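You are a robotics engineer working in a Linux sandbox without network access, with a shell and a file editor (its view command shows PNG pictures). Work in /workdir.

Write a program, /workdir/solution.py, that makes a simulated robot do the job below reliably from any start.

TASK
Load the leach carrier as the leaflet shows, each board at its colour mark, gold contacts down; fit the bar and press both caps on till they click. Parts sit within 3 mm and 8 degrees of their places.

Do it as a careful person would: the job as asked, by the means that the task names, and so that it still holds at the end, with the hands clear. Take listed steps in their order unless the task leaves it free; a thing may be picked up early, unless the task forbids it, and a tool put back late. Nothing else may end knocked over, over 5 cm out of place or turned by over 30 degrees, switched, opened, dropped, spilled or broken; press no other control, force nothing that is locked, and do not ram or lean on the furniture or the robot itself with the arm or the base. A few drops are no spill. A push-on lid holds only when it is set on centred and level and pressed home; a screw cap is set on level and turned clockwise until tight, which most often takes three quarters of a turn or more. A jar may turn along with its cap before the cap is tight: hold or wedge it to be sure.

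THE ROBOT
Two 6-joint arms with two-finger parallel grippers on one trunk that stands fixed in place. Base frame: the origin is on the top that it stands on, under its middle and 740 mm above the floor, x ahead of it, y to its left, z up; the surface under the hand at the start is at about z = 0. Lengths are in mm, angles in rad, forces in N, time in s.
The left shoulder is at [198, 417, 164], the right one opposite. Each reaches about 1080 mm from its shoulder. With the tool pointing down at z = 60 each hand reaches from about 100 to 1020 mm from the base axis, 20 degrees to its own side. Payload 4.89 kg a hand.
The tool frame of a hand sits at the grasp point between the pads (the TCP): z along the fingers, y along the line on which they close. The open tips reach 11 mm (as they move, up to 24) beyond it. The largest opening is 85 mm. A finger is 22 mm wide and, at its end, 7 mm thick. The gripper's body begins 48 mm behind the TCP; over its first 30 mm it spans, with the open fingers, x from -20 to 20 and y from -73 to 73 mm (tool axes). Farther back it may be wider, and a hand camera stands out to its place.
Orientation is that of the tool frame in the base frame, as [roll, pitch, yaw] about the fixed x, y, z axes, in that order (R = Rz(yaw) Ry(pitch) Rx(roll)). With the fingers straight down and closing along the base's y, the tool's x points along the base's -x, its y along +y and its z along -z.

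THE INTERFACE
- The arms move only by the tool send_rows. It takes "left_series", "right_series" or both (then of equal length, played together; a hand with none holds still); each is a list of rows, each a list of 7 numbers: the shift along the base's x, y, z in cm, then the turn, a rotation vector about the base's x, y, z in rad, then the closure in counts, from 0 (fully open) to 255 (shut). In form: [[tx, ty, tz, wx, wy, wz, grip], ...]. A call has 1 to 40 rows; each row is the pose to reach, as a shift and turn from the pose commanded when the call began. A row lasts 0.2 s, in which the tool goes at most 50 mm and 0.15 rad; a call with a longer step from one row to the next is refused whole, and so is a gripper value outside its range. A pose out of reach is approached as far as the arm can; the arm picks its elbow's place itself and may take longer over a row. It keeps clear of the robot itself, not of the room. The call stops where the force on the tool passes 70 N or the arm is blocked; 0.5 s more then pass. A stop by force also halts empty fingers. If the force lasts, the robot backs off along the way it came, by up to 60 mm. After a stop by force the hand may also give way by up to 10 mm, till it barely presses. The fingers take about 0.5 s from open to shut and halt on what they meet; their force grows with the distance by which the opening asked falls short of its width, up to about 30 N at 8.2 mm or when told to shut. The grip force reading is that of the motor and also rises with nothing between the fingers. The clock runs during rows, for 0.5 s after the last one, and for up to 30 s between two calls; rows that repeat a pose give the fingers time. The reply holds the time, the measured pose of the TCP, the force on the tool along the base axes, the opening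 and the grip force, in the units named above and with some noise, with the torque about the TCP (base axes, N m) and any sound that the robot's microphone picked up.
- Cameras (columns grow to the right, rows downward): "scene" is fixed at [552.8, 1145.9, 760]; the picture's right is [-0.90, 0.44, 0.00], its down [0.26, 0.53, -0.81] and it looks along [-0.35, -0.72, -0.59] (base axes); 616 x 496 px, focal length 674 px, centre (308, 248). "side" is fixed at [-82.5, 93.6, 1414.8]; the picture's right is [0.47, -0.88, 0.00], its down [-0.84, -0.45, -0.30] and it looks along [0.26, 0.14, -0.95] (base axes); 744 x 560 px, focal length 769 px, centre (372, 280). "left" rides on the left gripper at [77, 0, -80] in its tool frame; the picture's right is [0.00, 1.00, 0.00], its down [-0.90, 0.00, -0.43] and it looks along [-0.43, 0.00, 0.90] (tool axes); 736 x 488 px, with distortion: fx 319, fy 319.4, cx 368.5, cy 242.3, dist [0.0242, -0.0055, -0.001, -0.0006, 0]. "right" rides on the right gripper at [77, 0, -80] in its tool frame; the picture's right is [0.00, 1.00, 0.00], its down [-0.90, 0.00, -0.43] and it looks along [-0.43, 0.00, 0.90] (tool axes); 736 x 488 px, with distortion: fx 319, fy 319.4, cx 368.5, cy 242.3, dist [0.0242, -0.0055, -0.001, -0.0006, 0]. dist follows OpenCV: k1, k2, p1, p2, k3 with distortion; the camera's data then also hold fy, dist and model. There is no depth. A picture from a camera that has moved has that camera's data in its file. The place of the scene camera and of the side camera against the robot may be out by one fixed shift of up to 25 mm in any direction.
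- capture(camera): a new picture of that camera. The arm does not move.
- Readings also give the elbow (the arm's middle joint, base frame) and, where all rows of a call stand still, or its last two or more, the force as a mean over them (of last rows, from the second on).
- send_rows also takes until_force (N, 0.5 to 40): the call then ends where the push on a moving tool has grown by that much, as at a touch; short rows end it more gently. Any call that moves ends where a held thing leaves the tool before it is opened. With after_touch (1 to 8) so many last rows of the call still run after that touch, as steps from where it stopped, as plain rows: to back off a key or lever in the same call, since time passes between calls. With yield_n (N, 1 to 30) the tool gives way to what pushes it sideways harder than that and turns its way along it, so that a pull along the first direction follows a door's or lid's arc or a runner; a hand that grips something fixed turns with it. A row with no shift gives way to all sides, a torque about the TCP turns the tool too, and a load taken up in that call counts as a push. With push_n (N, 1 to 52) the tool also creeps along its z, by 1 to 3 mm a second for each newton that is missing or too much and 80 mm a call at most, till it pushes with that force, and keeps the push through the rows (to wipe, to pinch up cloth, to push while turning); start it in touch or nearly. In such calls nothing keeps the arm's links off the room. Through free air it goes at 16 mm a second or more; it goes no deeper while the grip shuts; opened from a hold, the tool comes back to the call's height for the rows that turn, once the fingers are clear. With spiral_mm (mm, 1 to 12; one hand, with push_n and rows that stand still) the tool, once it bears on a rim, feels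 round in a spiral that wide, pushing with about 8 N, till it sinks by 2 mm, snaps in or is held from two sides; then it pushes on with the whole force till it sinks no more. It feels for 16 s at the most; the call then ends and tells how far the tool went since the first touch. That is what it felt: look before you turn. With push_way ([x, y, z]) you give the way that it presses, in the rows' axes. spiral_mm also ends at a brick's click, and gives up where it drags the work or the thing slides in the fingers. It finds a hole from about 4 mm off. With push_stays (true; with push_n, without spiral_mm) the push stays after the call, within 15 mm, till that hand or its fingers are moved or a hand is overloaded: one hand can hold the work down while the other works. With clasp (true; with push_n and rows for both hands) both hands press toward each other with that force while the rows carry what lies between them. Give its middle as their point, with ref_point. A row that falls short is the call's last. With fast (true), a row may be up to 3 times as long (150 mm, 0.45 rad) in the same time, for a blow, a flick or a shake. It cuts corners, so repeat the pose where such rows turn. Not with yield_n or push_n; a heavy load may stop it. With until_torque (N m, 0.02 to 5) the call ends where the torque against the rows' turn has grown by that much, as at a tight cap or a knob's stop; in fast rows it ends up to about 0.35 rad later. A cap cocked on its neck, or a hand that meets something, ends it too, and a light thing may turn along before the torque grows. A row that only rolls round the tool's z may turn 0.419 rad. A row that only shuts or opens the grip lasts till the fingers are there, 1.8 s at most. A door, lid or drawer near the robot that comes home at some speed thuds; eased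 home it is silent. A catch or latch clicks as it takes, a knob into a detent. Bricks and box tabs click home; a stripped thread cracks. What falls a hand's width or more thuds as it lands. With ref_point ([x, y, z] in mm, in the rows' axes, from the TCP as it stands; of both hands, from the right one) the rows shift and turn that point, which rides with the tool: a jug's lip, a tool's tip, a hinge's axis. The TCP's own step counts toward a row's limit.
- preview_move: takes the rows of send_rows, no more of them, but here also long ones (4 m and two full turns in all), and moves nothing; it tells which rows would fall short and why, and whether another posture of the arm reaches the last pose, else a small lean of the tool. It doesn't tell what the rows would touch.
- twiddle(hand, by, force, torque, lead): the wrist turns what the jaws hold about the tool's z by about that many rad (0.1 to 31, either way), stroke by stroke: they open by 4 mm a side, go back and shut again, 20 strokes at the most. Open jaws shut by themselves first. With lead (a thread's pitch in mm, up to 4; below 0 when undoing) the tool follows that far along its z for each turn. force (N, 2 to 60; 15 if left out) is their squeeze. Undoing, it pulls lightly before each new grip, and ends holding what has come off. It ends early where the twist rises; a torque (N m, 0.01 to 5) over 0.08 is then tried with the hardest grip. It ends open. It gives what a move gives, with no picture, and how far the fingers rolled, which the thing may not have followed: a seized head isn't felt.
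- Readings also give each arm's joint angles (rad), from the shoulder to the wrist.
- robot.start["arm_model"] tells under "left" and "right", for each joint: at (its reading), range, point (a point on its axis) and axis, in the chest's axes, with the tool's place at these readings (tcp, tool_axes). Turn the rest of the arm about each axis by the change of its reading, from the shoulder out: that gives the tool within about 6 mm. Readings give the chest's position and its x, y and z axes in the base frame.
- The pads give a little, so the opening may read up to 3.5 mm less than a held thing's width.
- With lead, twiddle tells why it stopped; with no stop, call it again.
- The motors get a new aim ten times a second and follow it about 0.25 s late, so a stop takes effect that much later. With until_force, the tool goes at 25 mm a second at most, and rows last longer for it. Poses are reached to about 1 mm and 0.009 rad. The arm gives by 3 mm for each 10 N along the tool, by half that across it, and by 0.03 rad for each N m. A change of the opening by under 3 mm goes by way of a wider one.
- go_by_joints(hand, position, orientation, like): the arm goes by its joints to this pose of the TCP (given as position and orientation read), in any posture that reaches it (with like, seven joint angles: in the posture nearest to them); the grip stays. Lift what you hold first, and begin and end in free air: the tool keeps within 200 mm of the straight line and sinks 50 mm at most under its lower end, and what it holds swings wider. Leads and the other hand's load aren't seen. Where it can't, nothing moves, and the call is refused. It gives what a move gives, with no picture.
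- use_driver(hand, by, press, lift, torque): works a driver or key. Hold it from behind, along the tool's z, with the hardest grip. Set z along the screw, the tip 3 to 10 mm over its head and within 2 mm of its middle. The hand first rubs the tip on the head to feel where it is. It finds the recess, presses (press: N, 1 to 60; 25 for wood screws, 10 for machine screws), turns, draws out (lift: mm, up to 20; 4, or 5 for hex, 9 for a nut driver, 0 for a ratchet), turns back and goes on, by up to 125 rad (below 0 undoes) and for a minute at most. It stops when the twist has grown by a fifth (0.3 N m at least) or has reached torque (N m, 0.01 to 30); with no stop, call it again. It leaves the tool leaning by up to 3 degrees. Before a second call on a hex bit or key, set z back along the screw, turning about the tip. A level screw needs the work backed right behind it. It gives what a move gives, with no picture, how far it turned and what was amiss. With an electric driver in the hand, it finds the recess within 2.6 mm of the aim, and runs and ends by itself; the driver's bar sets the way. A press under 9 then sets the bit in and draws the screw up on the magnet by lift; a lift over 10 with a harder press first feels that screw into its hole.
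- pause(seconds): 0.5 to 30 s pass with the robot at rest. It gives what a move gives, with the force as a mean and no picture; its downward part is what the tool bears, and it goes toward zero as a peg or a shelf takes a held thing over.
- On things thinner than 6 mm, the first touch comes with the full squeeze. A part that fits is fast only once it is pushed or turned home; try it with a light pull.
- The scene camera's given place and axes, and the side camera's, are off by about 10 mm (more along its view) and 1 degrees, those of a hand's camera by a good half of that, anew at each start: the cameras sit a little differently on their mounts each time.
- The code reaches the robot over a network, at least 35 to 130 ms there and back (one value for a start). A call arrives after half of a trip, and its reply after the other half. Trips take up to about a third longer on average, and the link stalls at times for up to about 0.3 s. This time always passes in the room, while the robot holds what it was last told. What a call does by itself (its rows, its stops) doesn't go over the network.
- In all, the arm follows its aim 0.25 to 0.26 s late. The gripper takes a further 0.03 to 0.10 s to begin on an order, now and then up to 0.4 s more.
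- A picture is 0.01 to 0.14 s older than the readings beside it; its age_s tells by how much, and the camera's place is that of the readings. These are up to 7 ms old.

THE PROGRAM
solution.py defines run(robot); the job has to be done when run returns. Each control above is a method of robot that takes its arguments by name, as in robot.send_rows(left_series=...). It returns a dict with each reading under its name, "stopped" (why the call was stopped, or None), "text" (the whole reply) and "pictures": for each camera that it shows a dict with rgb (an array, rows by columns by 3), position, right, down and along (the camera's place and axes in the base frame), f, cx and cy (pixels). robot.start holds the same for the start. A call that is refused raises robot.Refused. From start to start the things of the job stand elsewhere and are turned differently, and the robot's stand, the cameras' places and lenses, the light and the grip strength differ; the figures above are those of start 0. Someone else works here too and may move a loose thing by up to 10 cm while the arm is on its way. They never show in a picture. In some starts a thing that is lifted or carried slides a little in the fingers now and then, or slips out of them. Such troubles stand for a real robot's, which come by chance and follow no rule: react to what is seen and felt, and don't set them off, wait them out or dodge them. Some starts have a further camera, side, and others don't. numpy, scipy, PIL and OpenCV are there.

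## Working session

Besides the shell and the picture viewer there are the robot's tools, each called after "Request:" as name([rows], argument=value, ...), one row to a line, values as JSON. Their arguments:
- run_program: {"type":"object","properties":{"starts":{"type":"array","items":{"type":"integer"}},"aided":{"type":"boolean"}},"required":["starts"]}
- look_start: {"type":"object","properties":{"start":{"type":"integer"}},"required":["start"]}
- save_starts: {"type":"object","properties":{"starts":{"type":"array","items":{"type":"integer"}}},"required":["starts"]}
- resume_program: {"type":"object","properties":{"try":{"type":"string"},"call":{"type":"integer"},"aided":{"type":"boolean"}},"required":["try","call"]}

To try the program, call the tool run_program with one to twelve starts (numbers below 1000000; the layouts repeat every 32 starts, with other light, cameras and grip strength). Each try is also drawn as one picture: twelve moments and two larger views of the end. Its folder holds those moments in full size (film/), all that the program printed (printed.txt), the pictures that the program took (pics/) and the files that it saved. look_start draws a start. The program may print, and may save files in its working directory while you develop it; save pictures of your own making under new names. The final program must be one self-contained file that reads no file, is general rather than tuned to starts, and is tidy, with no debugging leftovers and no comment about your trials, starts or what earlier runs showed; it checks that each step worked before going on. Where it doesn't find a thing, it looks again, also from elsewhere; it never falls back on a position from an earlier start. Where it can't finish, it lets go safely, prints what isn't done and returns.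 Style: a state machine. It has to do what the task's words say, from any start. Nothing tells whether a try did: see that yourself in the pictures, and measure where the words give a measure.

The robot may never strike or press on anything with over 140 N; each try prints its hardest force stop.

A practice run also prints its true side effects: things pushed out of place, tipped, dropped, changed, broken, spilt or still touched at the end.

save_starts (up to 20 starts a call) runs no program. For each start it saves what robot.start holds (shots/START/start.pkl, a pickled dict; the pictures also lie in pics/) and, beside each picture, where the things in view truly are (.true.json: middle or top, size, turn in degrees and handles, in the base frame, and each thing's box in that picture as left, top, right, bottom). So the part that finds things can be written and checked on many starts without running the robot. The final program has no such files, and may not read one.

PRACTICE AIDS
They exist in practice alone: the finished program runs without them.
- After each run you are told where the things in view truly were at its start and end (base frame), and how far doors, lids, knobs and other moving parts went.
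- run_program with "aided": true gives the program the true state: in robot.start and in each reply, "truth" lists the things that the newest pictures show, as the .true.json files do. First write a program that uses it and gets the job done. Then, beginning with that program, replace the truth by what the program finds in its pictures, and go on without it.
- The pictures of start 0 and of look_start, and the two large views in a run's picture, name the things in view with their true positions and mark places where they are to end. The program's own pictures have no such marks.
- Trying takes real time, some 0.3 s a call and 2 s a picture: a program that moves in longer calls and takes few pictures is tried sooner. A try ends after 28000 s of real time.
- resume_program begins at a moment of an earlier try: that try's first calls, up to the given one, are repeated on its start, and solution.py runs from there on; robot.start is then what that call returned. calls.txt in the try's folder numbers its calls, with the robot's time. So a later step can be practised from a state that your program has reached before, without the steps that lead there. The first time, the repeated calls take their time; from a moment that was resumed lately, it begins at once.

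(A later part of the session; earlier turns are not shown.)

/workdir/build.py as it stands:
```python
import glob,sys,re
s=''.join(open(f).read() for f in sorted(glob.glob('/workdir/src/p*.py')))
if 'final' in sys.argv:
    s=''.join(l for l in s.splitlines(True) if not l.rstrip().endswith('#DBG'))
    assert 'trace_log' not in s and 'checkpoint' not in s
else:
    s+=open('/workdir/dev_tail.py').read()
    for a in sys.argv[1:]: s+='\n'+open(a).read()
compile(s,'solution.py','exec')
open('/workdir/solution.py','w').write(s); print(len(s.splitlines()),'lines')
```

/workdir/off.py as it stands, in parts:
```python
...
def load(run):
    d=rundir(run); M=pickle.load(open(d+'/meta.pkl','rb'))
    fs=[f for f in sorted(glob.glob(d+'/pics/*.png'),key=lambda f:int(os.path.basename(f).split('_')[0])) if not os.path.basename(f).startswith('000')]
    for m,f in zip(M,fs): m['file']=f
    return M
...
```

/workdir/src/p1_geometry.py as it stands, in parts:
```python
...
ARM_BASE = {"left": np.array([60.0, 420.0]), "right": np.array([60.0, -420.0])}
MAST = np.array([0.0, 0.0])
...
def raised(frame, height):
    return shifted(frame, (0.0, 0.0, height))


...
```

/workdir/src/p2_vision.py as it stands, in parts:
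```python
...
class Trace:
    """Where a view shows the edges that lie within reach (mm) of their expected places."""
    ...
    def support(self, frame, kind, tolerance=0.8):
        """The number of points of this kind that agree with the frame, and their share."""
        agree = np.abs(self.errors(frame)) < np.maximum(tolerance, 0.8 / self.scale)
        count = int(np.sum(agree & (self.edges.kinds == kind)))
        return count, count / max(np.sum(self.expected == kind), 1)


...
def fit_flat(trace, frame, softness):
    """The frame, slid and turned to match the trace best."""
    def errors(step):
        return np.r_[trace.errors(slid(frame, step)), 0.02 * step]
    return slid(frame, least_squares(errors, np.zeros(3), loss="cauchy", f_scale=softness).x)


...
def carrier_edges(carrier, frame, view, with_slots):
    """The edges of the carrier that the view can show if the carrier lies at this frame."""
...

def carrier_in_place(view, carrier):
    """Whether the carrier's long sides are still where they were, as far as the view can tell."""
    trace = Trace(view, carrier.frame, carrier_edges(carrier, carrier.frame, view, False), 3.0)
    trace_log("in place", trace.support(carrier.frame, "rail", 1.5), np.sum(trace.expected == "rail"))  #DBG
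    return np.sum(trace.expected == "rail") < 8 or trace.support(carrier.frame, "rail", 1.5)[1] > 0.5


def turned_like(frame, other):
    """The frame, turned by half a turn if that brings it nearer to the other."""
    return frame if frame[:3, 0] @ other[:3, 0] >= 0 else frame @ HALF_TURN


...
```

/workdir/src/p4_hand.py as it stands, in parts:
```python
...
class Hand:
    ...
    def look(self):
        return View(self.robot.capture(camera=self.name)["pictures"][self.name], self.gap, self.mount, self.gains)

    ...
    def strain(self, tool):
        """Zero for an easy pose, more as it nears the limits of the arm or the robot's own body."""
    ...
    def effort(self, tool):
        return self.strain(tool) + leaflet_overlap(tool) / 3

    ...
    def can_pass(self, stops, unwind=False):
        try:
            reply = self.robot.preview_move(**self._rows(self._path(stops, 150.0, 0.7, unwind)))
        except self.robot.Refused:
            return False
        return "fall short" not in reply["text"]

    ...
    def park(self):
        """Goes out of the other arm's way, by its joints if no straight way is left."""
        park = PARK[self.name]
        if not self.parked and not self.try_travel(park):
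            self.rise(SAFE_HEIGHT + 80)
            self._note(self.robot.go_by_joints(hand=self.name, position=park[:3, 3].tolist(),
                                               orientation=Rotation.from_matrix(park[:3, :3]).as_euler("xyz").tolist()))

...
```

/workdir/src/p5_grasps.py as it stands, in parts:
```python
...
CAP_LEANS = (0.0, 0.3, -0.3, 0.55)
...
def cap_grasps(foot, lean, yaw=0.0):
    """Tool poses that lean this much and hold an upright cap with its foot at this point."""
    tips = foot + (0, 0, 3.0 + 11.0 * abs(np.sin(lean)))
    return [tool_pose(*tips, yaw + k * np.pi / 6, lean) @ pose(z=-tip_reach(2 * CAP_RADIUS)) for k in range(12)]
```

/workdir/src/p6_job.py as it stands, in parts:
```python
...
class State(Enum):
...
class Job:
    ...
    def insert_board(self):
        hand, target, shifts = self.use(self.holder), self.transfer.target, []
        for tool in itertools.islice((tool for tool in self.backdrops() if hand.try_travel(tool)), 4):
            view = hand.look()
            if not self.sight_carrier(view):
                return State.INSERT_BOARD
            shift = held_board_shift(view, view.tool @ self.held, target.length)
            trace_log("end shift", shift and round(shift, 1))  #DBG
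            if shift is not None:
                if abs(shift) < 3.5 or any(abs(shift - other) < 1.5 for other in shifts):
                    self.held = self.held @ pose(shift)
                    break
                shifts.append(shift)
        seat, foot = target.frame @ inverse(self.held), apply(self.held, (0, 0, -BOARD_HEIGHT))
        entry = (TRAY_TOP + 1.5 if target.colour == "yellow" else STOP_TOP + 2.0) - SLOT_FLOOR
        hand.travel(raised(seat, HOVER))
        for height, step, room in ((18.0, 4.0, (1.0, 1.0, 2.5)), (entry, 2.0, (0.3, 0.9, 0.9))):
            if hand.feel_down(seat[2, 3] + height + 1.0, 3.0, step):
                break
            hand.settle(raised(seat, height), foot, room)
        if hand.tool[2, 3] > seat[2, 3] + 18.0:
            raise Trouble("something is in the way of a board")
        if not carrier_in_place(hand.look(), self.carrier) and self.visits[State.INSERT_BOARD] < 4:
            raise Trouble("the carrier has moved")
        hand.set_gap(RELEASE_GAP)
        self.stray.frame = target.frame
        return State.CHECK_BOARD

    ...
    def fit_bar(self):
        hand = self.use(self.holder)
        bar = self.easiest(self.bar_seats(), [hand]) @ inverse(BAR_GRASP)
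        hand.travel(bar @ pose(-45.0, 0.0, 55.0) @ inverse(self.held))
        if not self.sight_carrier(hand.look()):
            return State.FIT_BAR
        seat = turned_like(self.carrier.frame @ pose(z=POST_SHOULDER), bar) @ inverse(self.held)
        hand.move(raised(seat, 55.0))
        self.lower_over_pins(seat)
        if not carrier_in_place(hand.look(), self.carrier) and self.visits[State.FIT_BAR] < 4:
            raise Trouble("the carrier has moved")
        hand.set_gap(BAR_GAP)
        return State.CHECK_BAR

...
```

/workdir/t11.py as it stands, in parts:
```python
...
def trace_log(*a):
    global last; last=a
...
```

Request:
resume_program(try="030_start35", call=413, aided=true)

```text
start 35: the program ran to its end; ended at 835 s after 132 calls; force stops 0; side effects: lc bar is still touched; picture: runs/031_start35/film.png
truly, at the start (base frame, mm): leach carrier middle [320.0, 120.0, 29.0], turned -80.0 degrees; green desktop board middle [301.0, 421.0, 23.0], turned 0.0 degrees; green desktop board middle [301.0, 333.0, 23.0], turned 0.0 degrees; green desktop board middle [334.0, -86.0, 23.0], turned 2.0 degrees; yellow divider middle [301.0, 355.0, 23.0], turned 0.0 degrees; blue laptop board middle [265.0, 399.0, 23.0], turned 0.0 degrees; blue laptop board middle [337.0, 399.0, 23.0], turned 0.0 degrees; blue laptop board middle [297.0, -65.0, 23.0], turned 2.0 degrees; blue laptop board middle [369.0, -63.0, 23.0], turned 2.0 degrees; blue laptop board middle [299.0, -153.0, 23.0], turned 2.0 degrees; blue laptop board middle [371.0, -151.0, 23.0], turned 2.0 degrees; yellow divider middle [334.0, -108.0, 23.0], turned 2.0 degrees; red desktop board middle [301.0, 443.0, 23.0], turned 0.0 degrees; red desktop board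 middle [301.0, 377.0, 23.0], turned 0.0 degrees; red desktop board middle [335.0, -130.0, 23.0], turned 2.0 degrees; grey clamp bar middle [496.0, 86.0, 24.0], turned -92.0 degrees
truly, at the end (base frame, mm): leach carrier middle [327.0, 106.0, 29.0], turned -79.0 degrees; green desktop board middle [311.0, 185.0, 23.0], turned 11.0 degrees; green desktop board middle [315.0, 165.0, 23.0], turned -169.0 degrees; green desktop board middle [307.0, 205.0, 23.0], turned 11.0 degrees; yellow divider middle [334.0, 67.0, 23.0], turned -169.0 degrees; blue laptop board middle [288.0, 119.0, 23.0], turned 11.0 degrees; blue laptop board middle [357.0, 133.0, 23.0], turned 11.0 degrees; blue laptop board middle [361.0, 113.0, 23.0], turned 11.0 degrees; blue laptop board middle [366.0, 94.0, 23.0], turned 11.0 degrees; blue laptop board middle [292.0, 100.0, 23.0], turned 11.0 degrees; blue laptop board middle [295.0, 79.0, 27.0], turned 12.0 degrees; yellow divider middle [318.0, 147.0, 23.0], turned 11.0 degrees; red desktop board middle [338.0, 47.0, 23.0], turned 11.0 degrees; red desktop board middle [342.0, 28.0, 23.0], turned 11.0 degrees; red desktop board middle [347.0, 8.0, 23.0], turned 11.0 degrees; grey clamp bar middle [327.0, 108.0, 102.0], turned -79.0 degrees
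Not done: the bar, a cap, a cap
calls 545 pics 11 real 529
```

```bash
cd /workdir; grep "EMULATE\|LOWERED\|TROUBLE\| fit \[\|push_n" runs/031_start35/log.txt | sed 's/  */ /g; s/.push_n.*\]}//; s/gap.*//' | cut -c1-100
```

```text
 612.8 fit [320.78 119.26] -79.41 [('rail', 57, 1.0), ('end', 22, 0.81), ('slot', 0, 0.0)]
 614.8 EMULATE 0 1.5 0
 620.7 LOWERED 1.2 [-0.06 0.29 16.2 ] False
 623.6 #422 mv l 11 [322.2, 119.4, 106.1] F [-1.6, 4.6, 1.8] [-0.12, 0.02, 0.02] 
 624.6 LOWERED 2.2 [-0.06 -0.21 13.7 ] False
 627.9 #424 mv l 13 [322.8, 116.9, 98.2] F [-2.2, 3.0, 0.2] [0.27, 0.14, -0.09] 
 629.3 LOWERED 3.3 [ 0.74 -2.81 5.2 ] False
 632.5 fit [322.96 116.71] -79.49 [('rail', 56, 1.0), ('end', 23, 0.85), ('slot', 0, 0.0)]
 634.4 EMULATE 0 0 0.014
 641.9 LOWERED 1.2 [ 0.34 0.21 13.9 ] False
 644.7 #435 mv l 11 [322.9, 115.2, 100.5] F [-0.2, 3.1, -0.6] [0.25, 0.1, -0.21] 
 646.3 LOWERED 2.2 [ 0.14 -1.69 4.7 ] False
 649.5 fit [323.24 114.87] -79.42 [('rail', 49, 1.0), ('end', 23, 0.85), ('slot', 0, 0.0)]
 651.4 EMULATE 2 0 0
 661.5 LOWERED 1.2 [-0.52 0.22 17.5 ] False
 664.3 #448 mv l 11 [323.7, 111.5, 101.2] F [-1.0, 1.2, -1.4] [0.12, 0.02, -0.02] 
 665.5 LOWERED 2.2 [-0.22 -1.68 8.5 ] False
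 668.7 #450 mv l 13 [324.1, 111.4, 97.6] F [-1.4, 4.9, 4.0] [0.09, 0.02, 0.03] 
 669.8 LOWERED 3.3 [ 0.58 -1.78 5.3 ] False
 673.1 fit [324.52 112.31] -79.42 [('rail', 49, 1.0), ('end', 23, 0.85), ('slot', 0, 0.0)]
 675.1 EMULATE 0 -2.5 0
 683.5 LOWERED 1.2 [ 0.23 0.77 18.1 ] False
 686.4 #462 mv l 11 [322.2, 110.9, 107.5] F [0.9, 0.2, 0.6] [0.25, 0.09, 0.04] 
 687.9 LOWERED 2.2 [ 0.53 -1.23 13.1 ] False
 691.1 #464 mv l 13 [321.5, 110.8, 98.0] F [-1.9, 3.0, 1.7] [-0.06, 0.04, -0.02] 
 692.4 LOWERED 3.3 [ 0.13 -0.43 4.8 ] False
 695.7 fit [322.17 113.5 ] -79.1 [('rail', 54, 1.0), ('end', 22, 0.81), ('slot', 0, 0.0)]
 697.6 EMULATE -1.5 1 -0.012
 706.1 LOWERED 1.2 [-0.07 -0.64 18. ] False
 709.0 #476 mv l 11 [322.9, 114.6, 109.8] F [-0.8, -1.0, 1.4] [0.05, 0.07, -0.01] 
 710.2 LOWERED 2.2 [ 0.13 -0.74 17.9 ] False
 713.4 #478 mv l 13 [322.1, 113.5, 101.7] F [-1.7, 2.3, 0.0] [0.08, 0.09, 0.09] 
 715.2 LOWERED 3.3 [ 0.33 -2.44 5.3 ] False
 718.5 fit [322.56 114.74] -79.22 [('rail', 55, 1.0), ('end', 23, 0.85), ('slot', 0, 0.0)]
 720.4 EMULATE 4 0 0
 725.9 LOWERED 1.2 [ 1.79 0.11 18.3 ] False
 728.8 #488 mv l 11 [323.1, 109.6, 110.5] F [-0.6, 0.9, 3.5] [-0.07, 0.02, 0.03] 
 730.0 LOWERED 2.2 [-0.11 -1.39 18.4 ] False
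 733.2 #490 mv l 13 [323.9, 109.1, 108.7] F [-2.3, 4.6, 2.1] [-0.02, 0.06, 0.0] 
 734.6 LOWERED 3.3 [ 0.49 -1.69 12.9 ] False
 738.2 #492 mv l 15 [324.0, 107.7, 91.9] F [-1.7, 4.1, 1.8] [0.11, 0.08, -0.01] 
 739.5 LOWERED 3.3 [ 1.09 -3.49 -0.1 ] False
 742.8 fit [323.53 115.04] -79.4 [('rail', 53, 0.98), ('end', 0, 0.0), ('slot', 0, 0.0)]
 747.4 fit [252.57 195.35] -157.81 [('rail', 6, 0.07), ('end', 1, 0.06), ('slot', 0, 0.0)]
 755.1 fit [325.13 108.08] -79.3 [('rail', 76, 0.81), ('end', 50, 0.93), ('slot', 0, 0.0)]
 759.8 EMULATE -6 0.5 0
 768.3 LOWERED 1.2 [-0.41 -0.04 18.3 ] False
 771.2 #511 mv l 11 [325.1, 112.6, 110.4] F [-1.0, 0.0, 3.1] [-0.02, 0.08, 0.01] 
 772.4 LOWERED 2.2 [ 0.39 -1.44 18.3 ] False
 775.6 #513 mv l 13 [324.7, 112.3, 110.3] F [-0.9, 0.4, 4.7] [0.13, 0.08, 0.14] 
 776.8 LOWERED 3.3 [ 0.39 -1.84 18.2 ] False
 780.4 #515 mv l 15 [325.7, 110.7, 110.2] F [-0.5, -0.7, 0.5] [0.12, 0.01, -0.02] 
 781.5 LOWERED 3.3 [ 1.19 -3.24 18.1 ] False
 785.1 #517 mv l 15 [324.6, 111.2, 110.1] F [-1.2, 1.2, 4.3] [0.03, 0.08, -0.05] 
 786.3 LOWERED 4.5 [ 0.29 -3.04 18.1 ] False
 790.3 #519 mv l 17 [325.6, 110.3, 106.4] F [-0.6, 2.6, -0.5] [0.13, 0.1, -0.07] 
 792.1 LOWERED 6.0 [ 0.79 -3.74 8.9 ] False
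 797.0 #521 mv l 21 [325.6, 108.7, 91.1] F [-1.7, 2.9, 1.9] [0.1, 0.1, 0.0] 
 798.1 LOWERED 7.5 [ 1.29 -5.34 -1. ] False
 801.4 fit [326.07 109.98] -79.02 [('rail', 47, 1.0), ('end', 23, 0.85), ('slot', 0, 0.0)]
 803.2 EMULATE 1 1 0.02
 810.0 LOWERED 1.2 [ 0.05 -0.47 17.3 ] False
 812.9 #532 mv l 11 [326.3, 109.6, 107.6] F [-1.4, 5.3, 4.3] [-0.17, -0.03, -0.05] 
 814.1 LOWERED 2.2 [ 0.05 0.13 14.8 ] False
 817.3 #534 mv l 13 [326.4, 106.6, 100.1] F [-1.6, 2.9, -0.2] [0.25, 0.07, -0.21] 
 819.3 LOWERED 3.3 [ 0.05 -3.07 2. ] False
 822.6 fit [327.02 106.17] -78.76 [('rail', 45, 1.0), ('end', 23, 0.66), ('slot', 0, 0.0)]
 824.5 EMULATE 0 0 0
 833.8 LOWERED 1.2 [ 0.37 0.35 -1. ] False
```

```bash
cd /workdir; python3 - <<'E'
import pickle
M=pickle.load(open('runs/031_start35/meta.pkl','rb'))
print([(q['centre'],q['tilt']) for q in M[0]['truth'] if 'blue' in q['name']])
def sub(s,a,b):
    assert s.count(a)==1,(a,s.count(a)); return s.replace(a,b)
def between(s,a,b): return s[s.index(a):s.index(b,s.index(a))]
p='src/p2_vision.py'; s=open(p).read()
s=sub(s,between(s,"def carrier_in_place(","def turned_like"),'''def carrier_in_place(view, carrier, reach):
    """Whether the carrier's long sides are still within reach of where they were, as far as the view can tell."""
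    trace = Trace(view, carrier.frame, carrier_edges(carrier, carrier.frame, view, False), reach)
    if np.sum(trace.expected == "rail") < 8:
        return True
    trace_log("in place", trace.support(fit_flat(trace, carrier.frame, 1.0), "rail", 1.0), np.sum(trace.expected == "rail"))  #DBG
    return trace.support(fit_flat(trace, carrier.frame, 1.0), "rail", 1.0)[1] > 0.5


''')
open(p,'w').write(s)
p='src/p6_job.py'; s=open(p).read()
s=sub(s,"carrier_in_place(hand.look(), self.carrier) and self.visits[State.INSERT","carrier_in_place(hand.look(), self.carrier, 2.5) and self.visits[State.INSERT")
s=sub(s,"carrier_in_place(hand.look(), self.carrier) and self.visits[State.FIT_BAR","carrier_in_place(hand.look(), self.carrier, 7.0) and self.visits[State.FIT_BAR")
open(p,'w').write(s)
E
cat > e11.py <<'E'
def resume(robot,job,state):
    for h in job.hands: h.park()
    for name,c,angs in (('L',ARM_BASE['left'],(-90,-45,0,30)),('M',MAST,(60,0,-60)),('R',ARM_BASE['right'],(80,40))):
      for a in angs:
        for r in ((110,150,190) if name!='M' else (80,120)):
            place=np.array([*(c+r*np.array([np.cos(np.radians(a)),np.sin(np.radians(a))])),0]); out=[]
            for lean in CAP_LEANS:
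                opts=sorted([(h.effort(t),i,h,t) for h in job.hands for i,t in enumerate(cap_grasps(place,lean)) if h.strain(t)<25],key=lambda o:o[0])[:10]
                res=next((f"{h.name[0]}{i}#{n} e{e:.0f}" for n,(e,i,h,t) in enumerate(opts) if h.can_pass([raised(t,90),t],unwind=True)),f'-({len(opts)})')
                out.append(res)
                if lean==0 and res[0]!='-': break
            print(name,a,r,out)
    return job,State.END
E
python3 build.py e11.py
```

```text
[([281.0, 132.0, 23.0], 0), ([352.0, 146.0, 23.0], 0), ([355.0, 126.0, 23.0], 0), ([359.0, 106.0, 26.0], 6), ([286.0, 113.0, 23.0], 0), ([288.0, 93.0, 28.0], 8)]
2225 lines
```

Request:
run_program(starts=[0], aided=true)

```text
start 0: the program ran to its end; ended at 56 s after 454 calls; force stops 0; side effects: none; picture: runs/032_start0/film.png
truly, at the start (base frame, mm): leach carrier middle [199.0, 185.0, 29.0], turned -162.0 degrees; green desktop board middle [285.0, 467.0, 23.0], turned 1.0 degrees; green desktop board middle [286.0, 379.0, 23.0], turned 1.0 degrees; green desktop board middle [311.0, 7.0, 23.0], turned 1.0 degrees; yellow divider middle [285.0, 401.0, 23.0], turned 1.0 degrees; blue laptop board middle [249.0, 445.0, 23.0], turned 1.0 degrees; blue laptop board middle [321.0, 446.0, 23.0], turned 1.0 degrees; blue laptop board middle [275.0, 28.0, 23.0], turned 1.0 degrees; blue laptop board middle [347.0, 30.0, 23.0], turned 1.0 degrees; blue laptop board middle [277.0, -60.0, 23.0], turned 1.0 degrees; blue laptop board middle [349.0, -58.0, 23.0], turned 1.0 degrees; yellow divider middle [312.0, -15.0, 23.0], turned 1.0 degrees; red desktop board middle [285.0, 489.0, 23.0], turned 1.0 degrees; red desktop board middle [285.0, 423.0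, 23.0], turned 1.0 degrees; red desktop board middle [312.0, -37.0, 23.0], turned 1.0 degrees; grey clamp bar middle [398.0, 241.0, 24.0], turned -88.0 degrees
truly, at the end (base frame, mm): leach carrier middle [199.0, 185.0, 29.0], turned -162.0 degrees; green desktop board middle [285.0, 467.0, 23.0], turned 1.0 degrees; green desktop board middle [286.0, 379.0, 23.0], turned 1.0 degrees; green desktop board middle [311.0, 7.0, 23.0], turned 1.0 degrees; yellow divider middle [285.0, 401.0, 23.0], turned 1.0 degrees; blue laptop board middle [249.0, 445.0, 23.0], turned 1.0 degrees; blue laptop board middle [321.0, 446.0, 23.0], turned 1.0 degrees; blue laptop board middle [275.0, 28.0, 23.0], turned 1.0 degrees; blue laptop board middle [347.0, 30.0, 23.0], turned 1.0 degrees; blue laptop board middle [277.0, -60.0, 23.0], turned 1.0 degrees; blue laptop board middle [349.0, -58.0, 23.0], turned 1.0 degrees; yellow divider middle [312.0, -15.0, 23.0], turned 1.0 degrees; red desktop board middle [285.0, 489.0, 23.0], turned 1.0 degrees; red desktop board middle [285.0, 423.0, 23.0], turned 1.0 degrees; red desktop board middle [312.0, -37.0, 23.0], turned 1.0 degrees; grey clamp bar middle [398.0, 241.0, 24.0], turned -88.0 degrees
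L -90 110 ['-(10)', '-(10)', '-(10)', '-(10)']
L -90 150 ['-(10)', '-(10)', '-(10)', 'l7#5 e3']
L -90 190 ['-(10)', 'l10#6 e2', 'r4#0 e0', 'l10#0 e0']
L -45 110 ['-(10)', '-(10)', 'r4#0 e4', 'r11#4 e9']
L -45 150 ['r4#2 e1']
L -45 190 ['r2#0 e0']
L 0 110 ['-(10)', '-(10)', 'r6#0 e4', 'r11#1 e9']
L 0 150 ['r5#2 e1']
L 0 190 ['r3#0 e0']
L 30 110 ['-(10)', '-(10)', '-(10)', '-(10)']
L 30 150 ['-(10)', '-(10)', '-(10)', 'r11#3 e3']
L 30 190 ['-(10)', 'l2#0 e2', 'l6#0 e0', 'l2#0 e0']
M 60 80 ['l9#1 e3']
M 60 120 ['l10#0 e1']
M 0 80 ['r5#2 e3']
M 0 120 ['r3#0 e1']
M -60 80 ['r3#1 e3']
M -60 120 ['r2#0 e1']
R 80 110 ['-(10)', '-(10)', '-(10)', '-(10)']
R 80 150 ['-(10)', '-(10)', '-(10)', 'r4#6 e3']
R 80 190 ['-(10)', 'r4#6 e1', 'r10#7 e0', 'r1#0 e0']
R 40 110 ['-(10)', '-(10)', '-(10)', '-(10)']
R 40 150 ['-(10)', '-(10)', '-(10)', 'r3#3 e3']
R 40 190 ['-(10)', 'r3#3 e1', 'r8#6 e0', 'r0#0 e0']
Not done: 2 yellow board(s), 3 green board(s), 6 blue board(s), 3 red board(s), the bar, a cap, a cap
calls 454 pics 0 real 117
```

```bash
cd /workdir && ls && cat build.py && wc -l src/*.py && cat dev_tail.py
```

```text
ba.py
build.py
dev_tail.py
devlib.py
e1.py
e10.py
e11.py
e2.py
e3.py
e4.py
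e5.py
e6.py
e7.py
e8.py
e9.py
exp.py
geo.py
lg.py
m1.py
meas.py
meas2.py
meas3.py
meas4.py
mont.py
off.py
pics
runs
shots
show.py
slides.py
slips.py
sm.py
solution.py
src
src_old19
start0
summ.py
survey.py
survey2.py
t1.py
t10.py
t11.py
t12.py
t13.py
t2.py
t3.py
t4.py
t5.py
t6.py
t7.py
t8.py
t9.py
top.py
truths.json
v
vw.py
x1.npy
import glob,sys,re
s=''.join(open(f).read() for f in sorted(glob.glob('/workdir/src/p*.py')))
if 'final' in sys.argv:
    s=''.join(l for l in s.splitlines(True) if not l.rstrip().endswith('#DBG'))
    assert 'trace_log' not in s and 'checkpoint' not in s
else:
    s+=open('/workdir/dev_tail.py').read()
    for a in sys.argv[1:]: s+='\n'+open(a).read()
compile(s,'solution.py','exec')
open('/workdir/solution.py','w').write(s); print(len(s.splitlines()),'lines')
   266 src/p1_geometry.py
   360 src/p2_vision.py
   389 src/p3_parts.py
   261 src/p4_hand.py
   148 src/p5_grasps.py
   713 src/p6_job.py
  2137 total


# ---- dev only ----
import time as _time, pickle as _pickle, traceback as _tb, sys as _sys
np.set_printoptions(precision=3, suppress=True, linewidth=200, legacy='1.25')
_log = open('log.txt', 'w')
_D = dict(clock=0.0, truth={}, n=0, meta=[], t0=_time.time())
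def trace_log(*a): print('%7.1f' % _D['clock'], *a, file=_log, flush=True)
class _Proxy:
    def __init__(s, r):
        s._r = r; s.start = dict(r.start); s.Refused = r.Refused; s.start['pictures'] = {'left': None, 'right': None, **r.start['pictures']}
    def __getattr__(s, name):
        f = getattr(s._r, name)
        def call(**kw):
            _D['n'] += 1
            if _D['n'] > _D.get('cap', 1600): raise SystemError('call cap')
            try: r = f(**kw)
            except s.Refused as e:
                trace_log('#%d' % _D['n'], name, 'REFUSED', str(e)[:200]); raise
            _D['clock'] = r.get('clock', _D['clock'])
            if name == 'capture':
                pic = r['pictures'][kw['camera']]
                fr = _sys._getframe(1); names = []; hand = fr.f_locals.get('self')
                while fr and len(names) < 4: names.append(fr.f_code.co_name); fr = fr.f_back
                k = len(_D['meta'])
                _D['meta'].append(dict(k=k, call=_D['n'], by=names, hand=kw['camera'], gap=getattr(hand, 'gap', 85), mount=getattr(hand, 'mount', None), gains=getattr(hand, 'gains', 1.0), truth=r.get('truth'), pic={a: b for a, b in pic.items() if a != 'rgb'}))
                _pickle.dump(_D['meta'], open('meta.pkl', 'wb'))
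                _D['truth'] = r.get('truth')
                trace_log('#%d' % _D['n'], 'PIC', k, kw['camera'], names[1:3])
            elif name == 'preview_move':
                if 'fall short' in r['text']: trace_log('#%d' % _D['n'], 'preview', r['text'][:170])
            else:
                h = 'left' if 'left_series' in kw else 'right'
                extra = [l for l in r['text'].split('\n') if not l.startswith(('left', 'right', 'chest', 'clock', 'stopped in'))]
                trace_log('#%d' % _D['n'], ' mv', h[0], len(kw.get(h + '_series', [])), r[h + '_position'], 'F', r[h + '_force'], r[h + '_ft_torque'], 'gap', r[h + '_finger_gap'], r[h + '_finger_force'], {k: v for k, v in kw.items() if 'series' not in k} or '', (r['stopped'] or '')[:110], extra or '')
                hd = _sys._getframe(1).f_locals.get('self')
                if r.get('truth') and getattr(hd, 'holding', False):
                    ro, pi_, ya = r[h + '_orientation']; T = inverse(pose(*r[h + '_position'], ya, pi_, ro))
                    q = min(r['truth'], key=lambda q: np.linalg.norm(apply(T, q['centre']) * (0.3, 2, 1) - (0, 0, 25)))
                    trace_log('INHAND', q['name'][:5], apply(T, q['centre']).round().astype(int), q['tilt'], 'z', q['foot_top_z'][0])
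            return r
        return call
def _mk(name): return globals()[name].__new__(globals()[name])
class _P(_pickle.Pickler):
    def persistent_id(s, o):
        if isinstance(o, _Proxy): return ('robot',)
        if isinstance(o, type) and globals().get(o.__name__) is o and o.__module__ == __name__: return ('cls', o.__name__)
        if isinstance(o, State): return ('state', o.name)
        if isinstance(o, dict) and 'rgb' in o: return ('pic',)
        return None
class _U(_pickle.Unpickler):
    def persistent_load(s, k):
        return {'robot': lambda: _D['robot'], 'cls': lambda: globals()[k[1]], 'state': lambda: State[k[1]], 'pic': lambda: None}[k[0]]()
def checkpoint(job, state):
    trace_log('==', state.name, 'after call', _D['n'])
    _D.setdefault('ck', {})
    import io
    f = io.BytesIO(); _P(f).dump((job, state)); _D['ck'][_D['n']] = f.getvalue()
    _pickle.dump(_D['ck'], open('ck.pkl', 'wb'))
def restore(robot, path, call):
    import io
    _D['robot'] = robot; _D['n'] = call
    job, state = _U(io.BytesIO(_pickle.load(open(path, 'rb'))[call])).load()
    for h in job.hands:
        h.lens = dict(f=319.0, fy=319.4, cx=368.5, cy=242.3, dist=[0.0242, -0.0055, -0.001, -0.0006, 0], rgb=np.zeros((488, 736, 3)))
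        h._note(robot.start)
    return job, state
def resume(robot, job, state): return job, state
_run = run
def run(robot):
    try: _run(_Proxy(robot))
    except Exception:
        print(_tb.format_exc()[-900:]); trace_log(_tb.format_exc())
    print('calls', _D['n'], 'pics', len(_D['meta']), 'real %.0f' % (_time.time() - _D['t0']))
```

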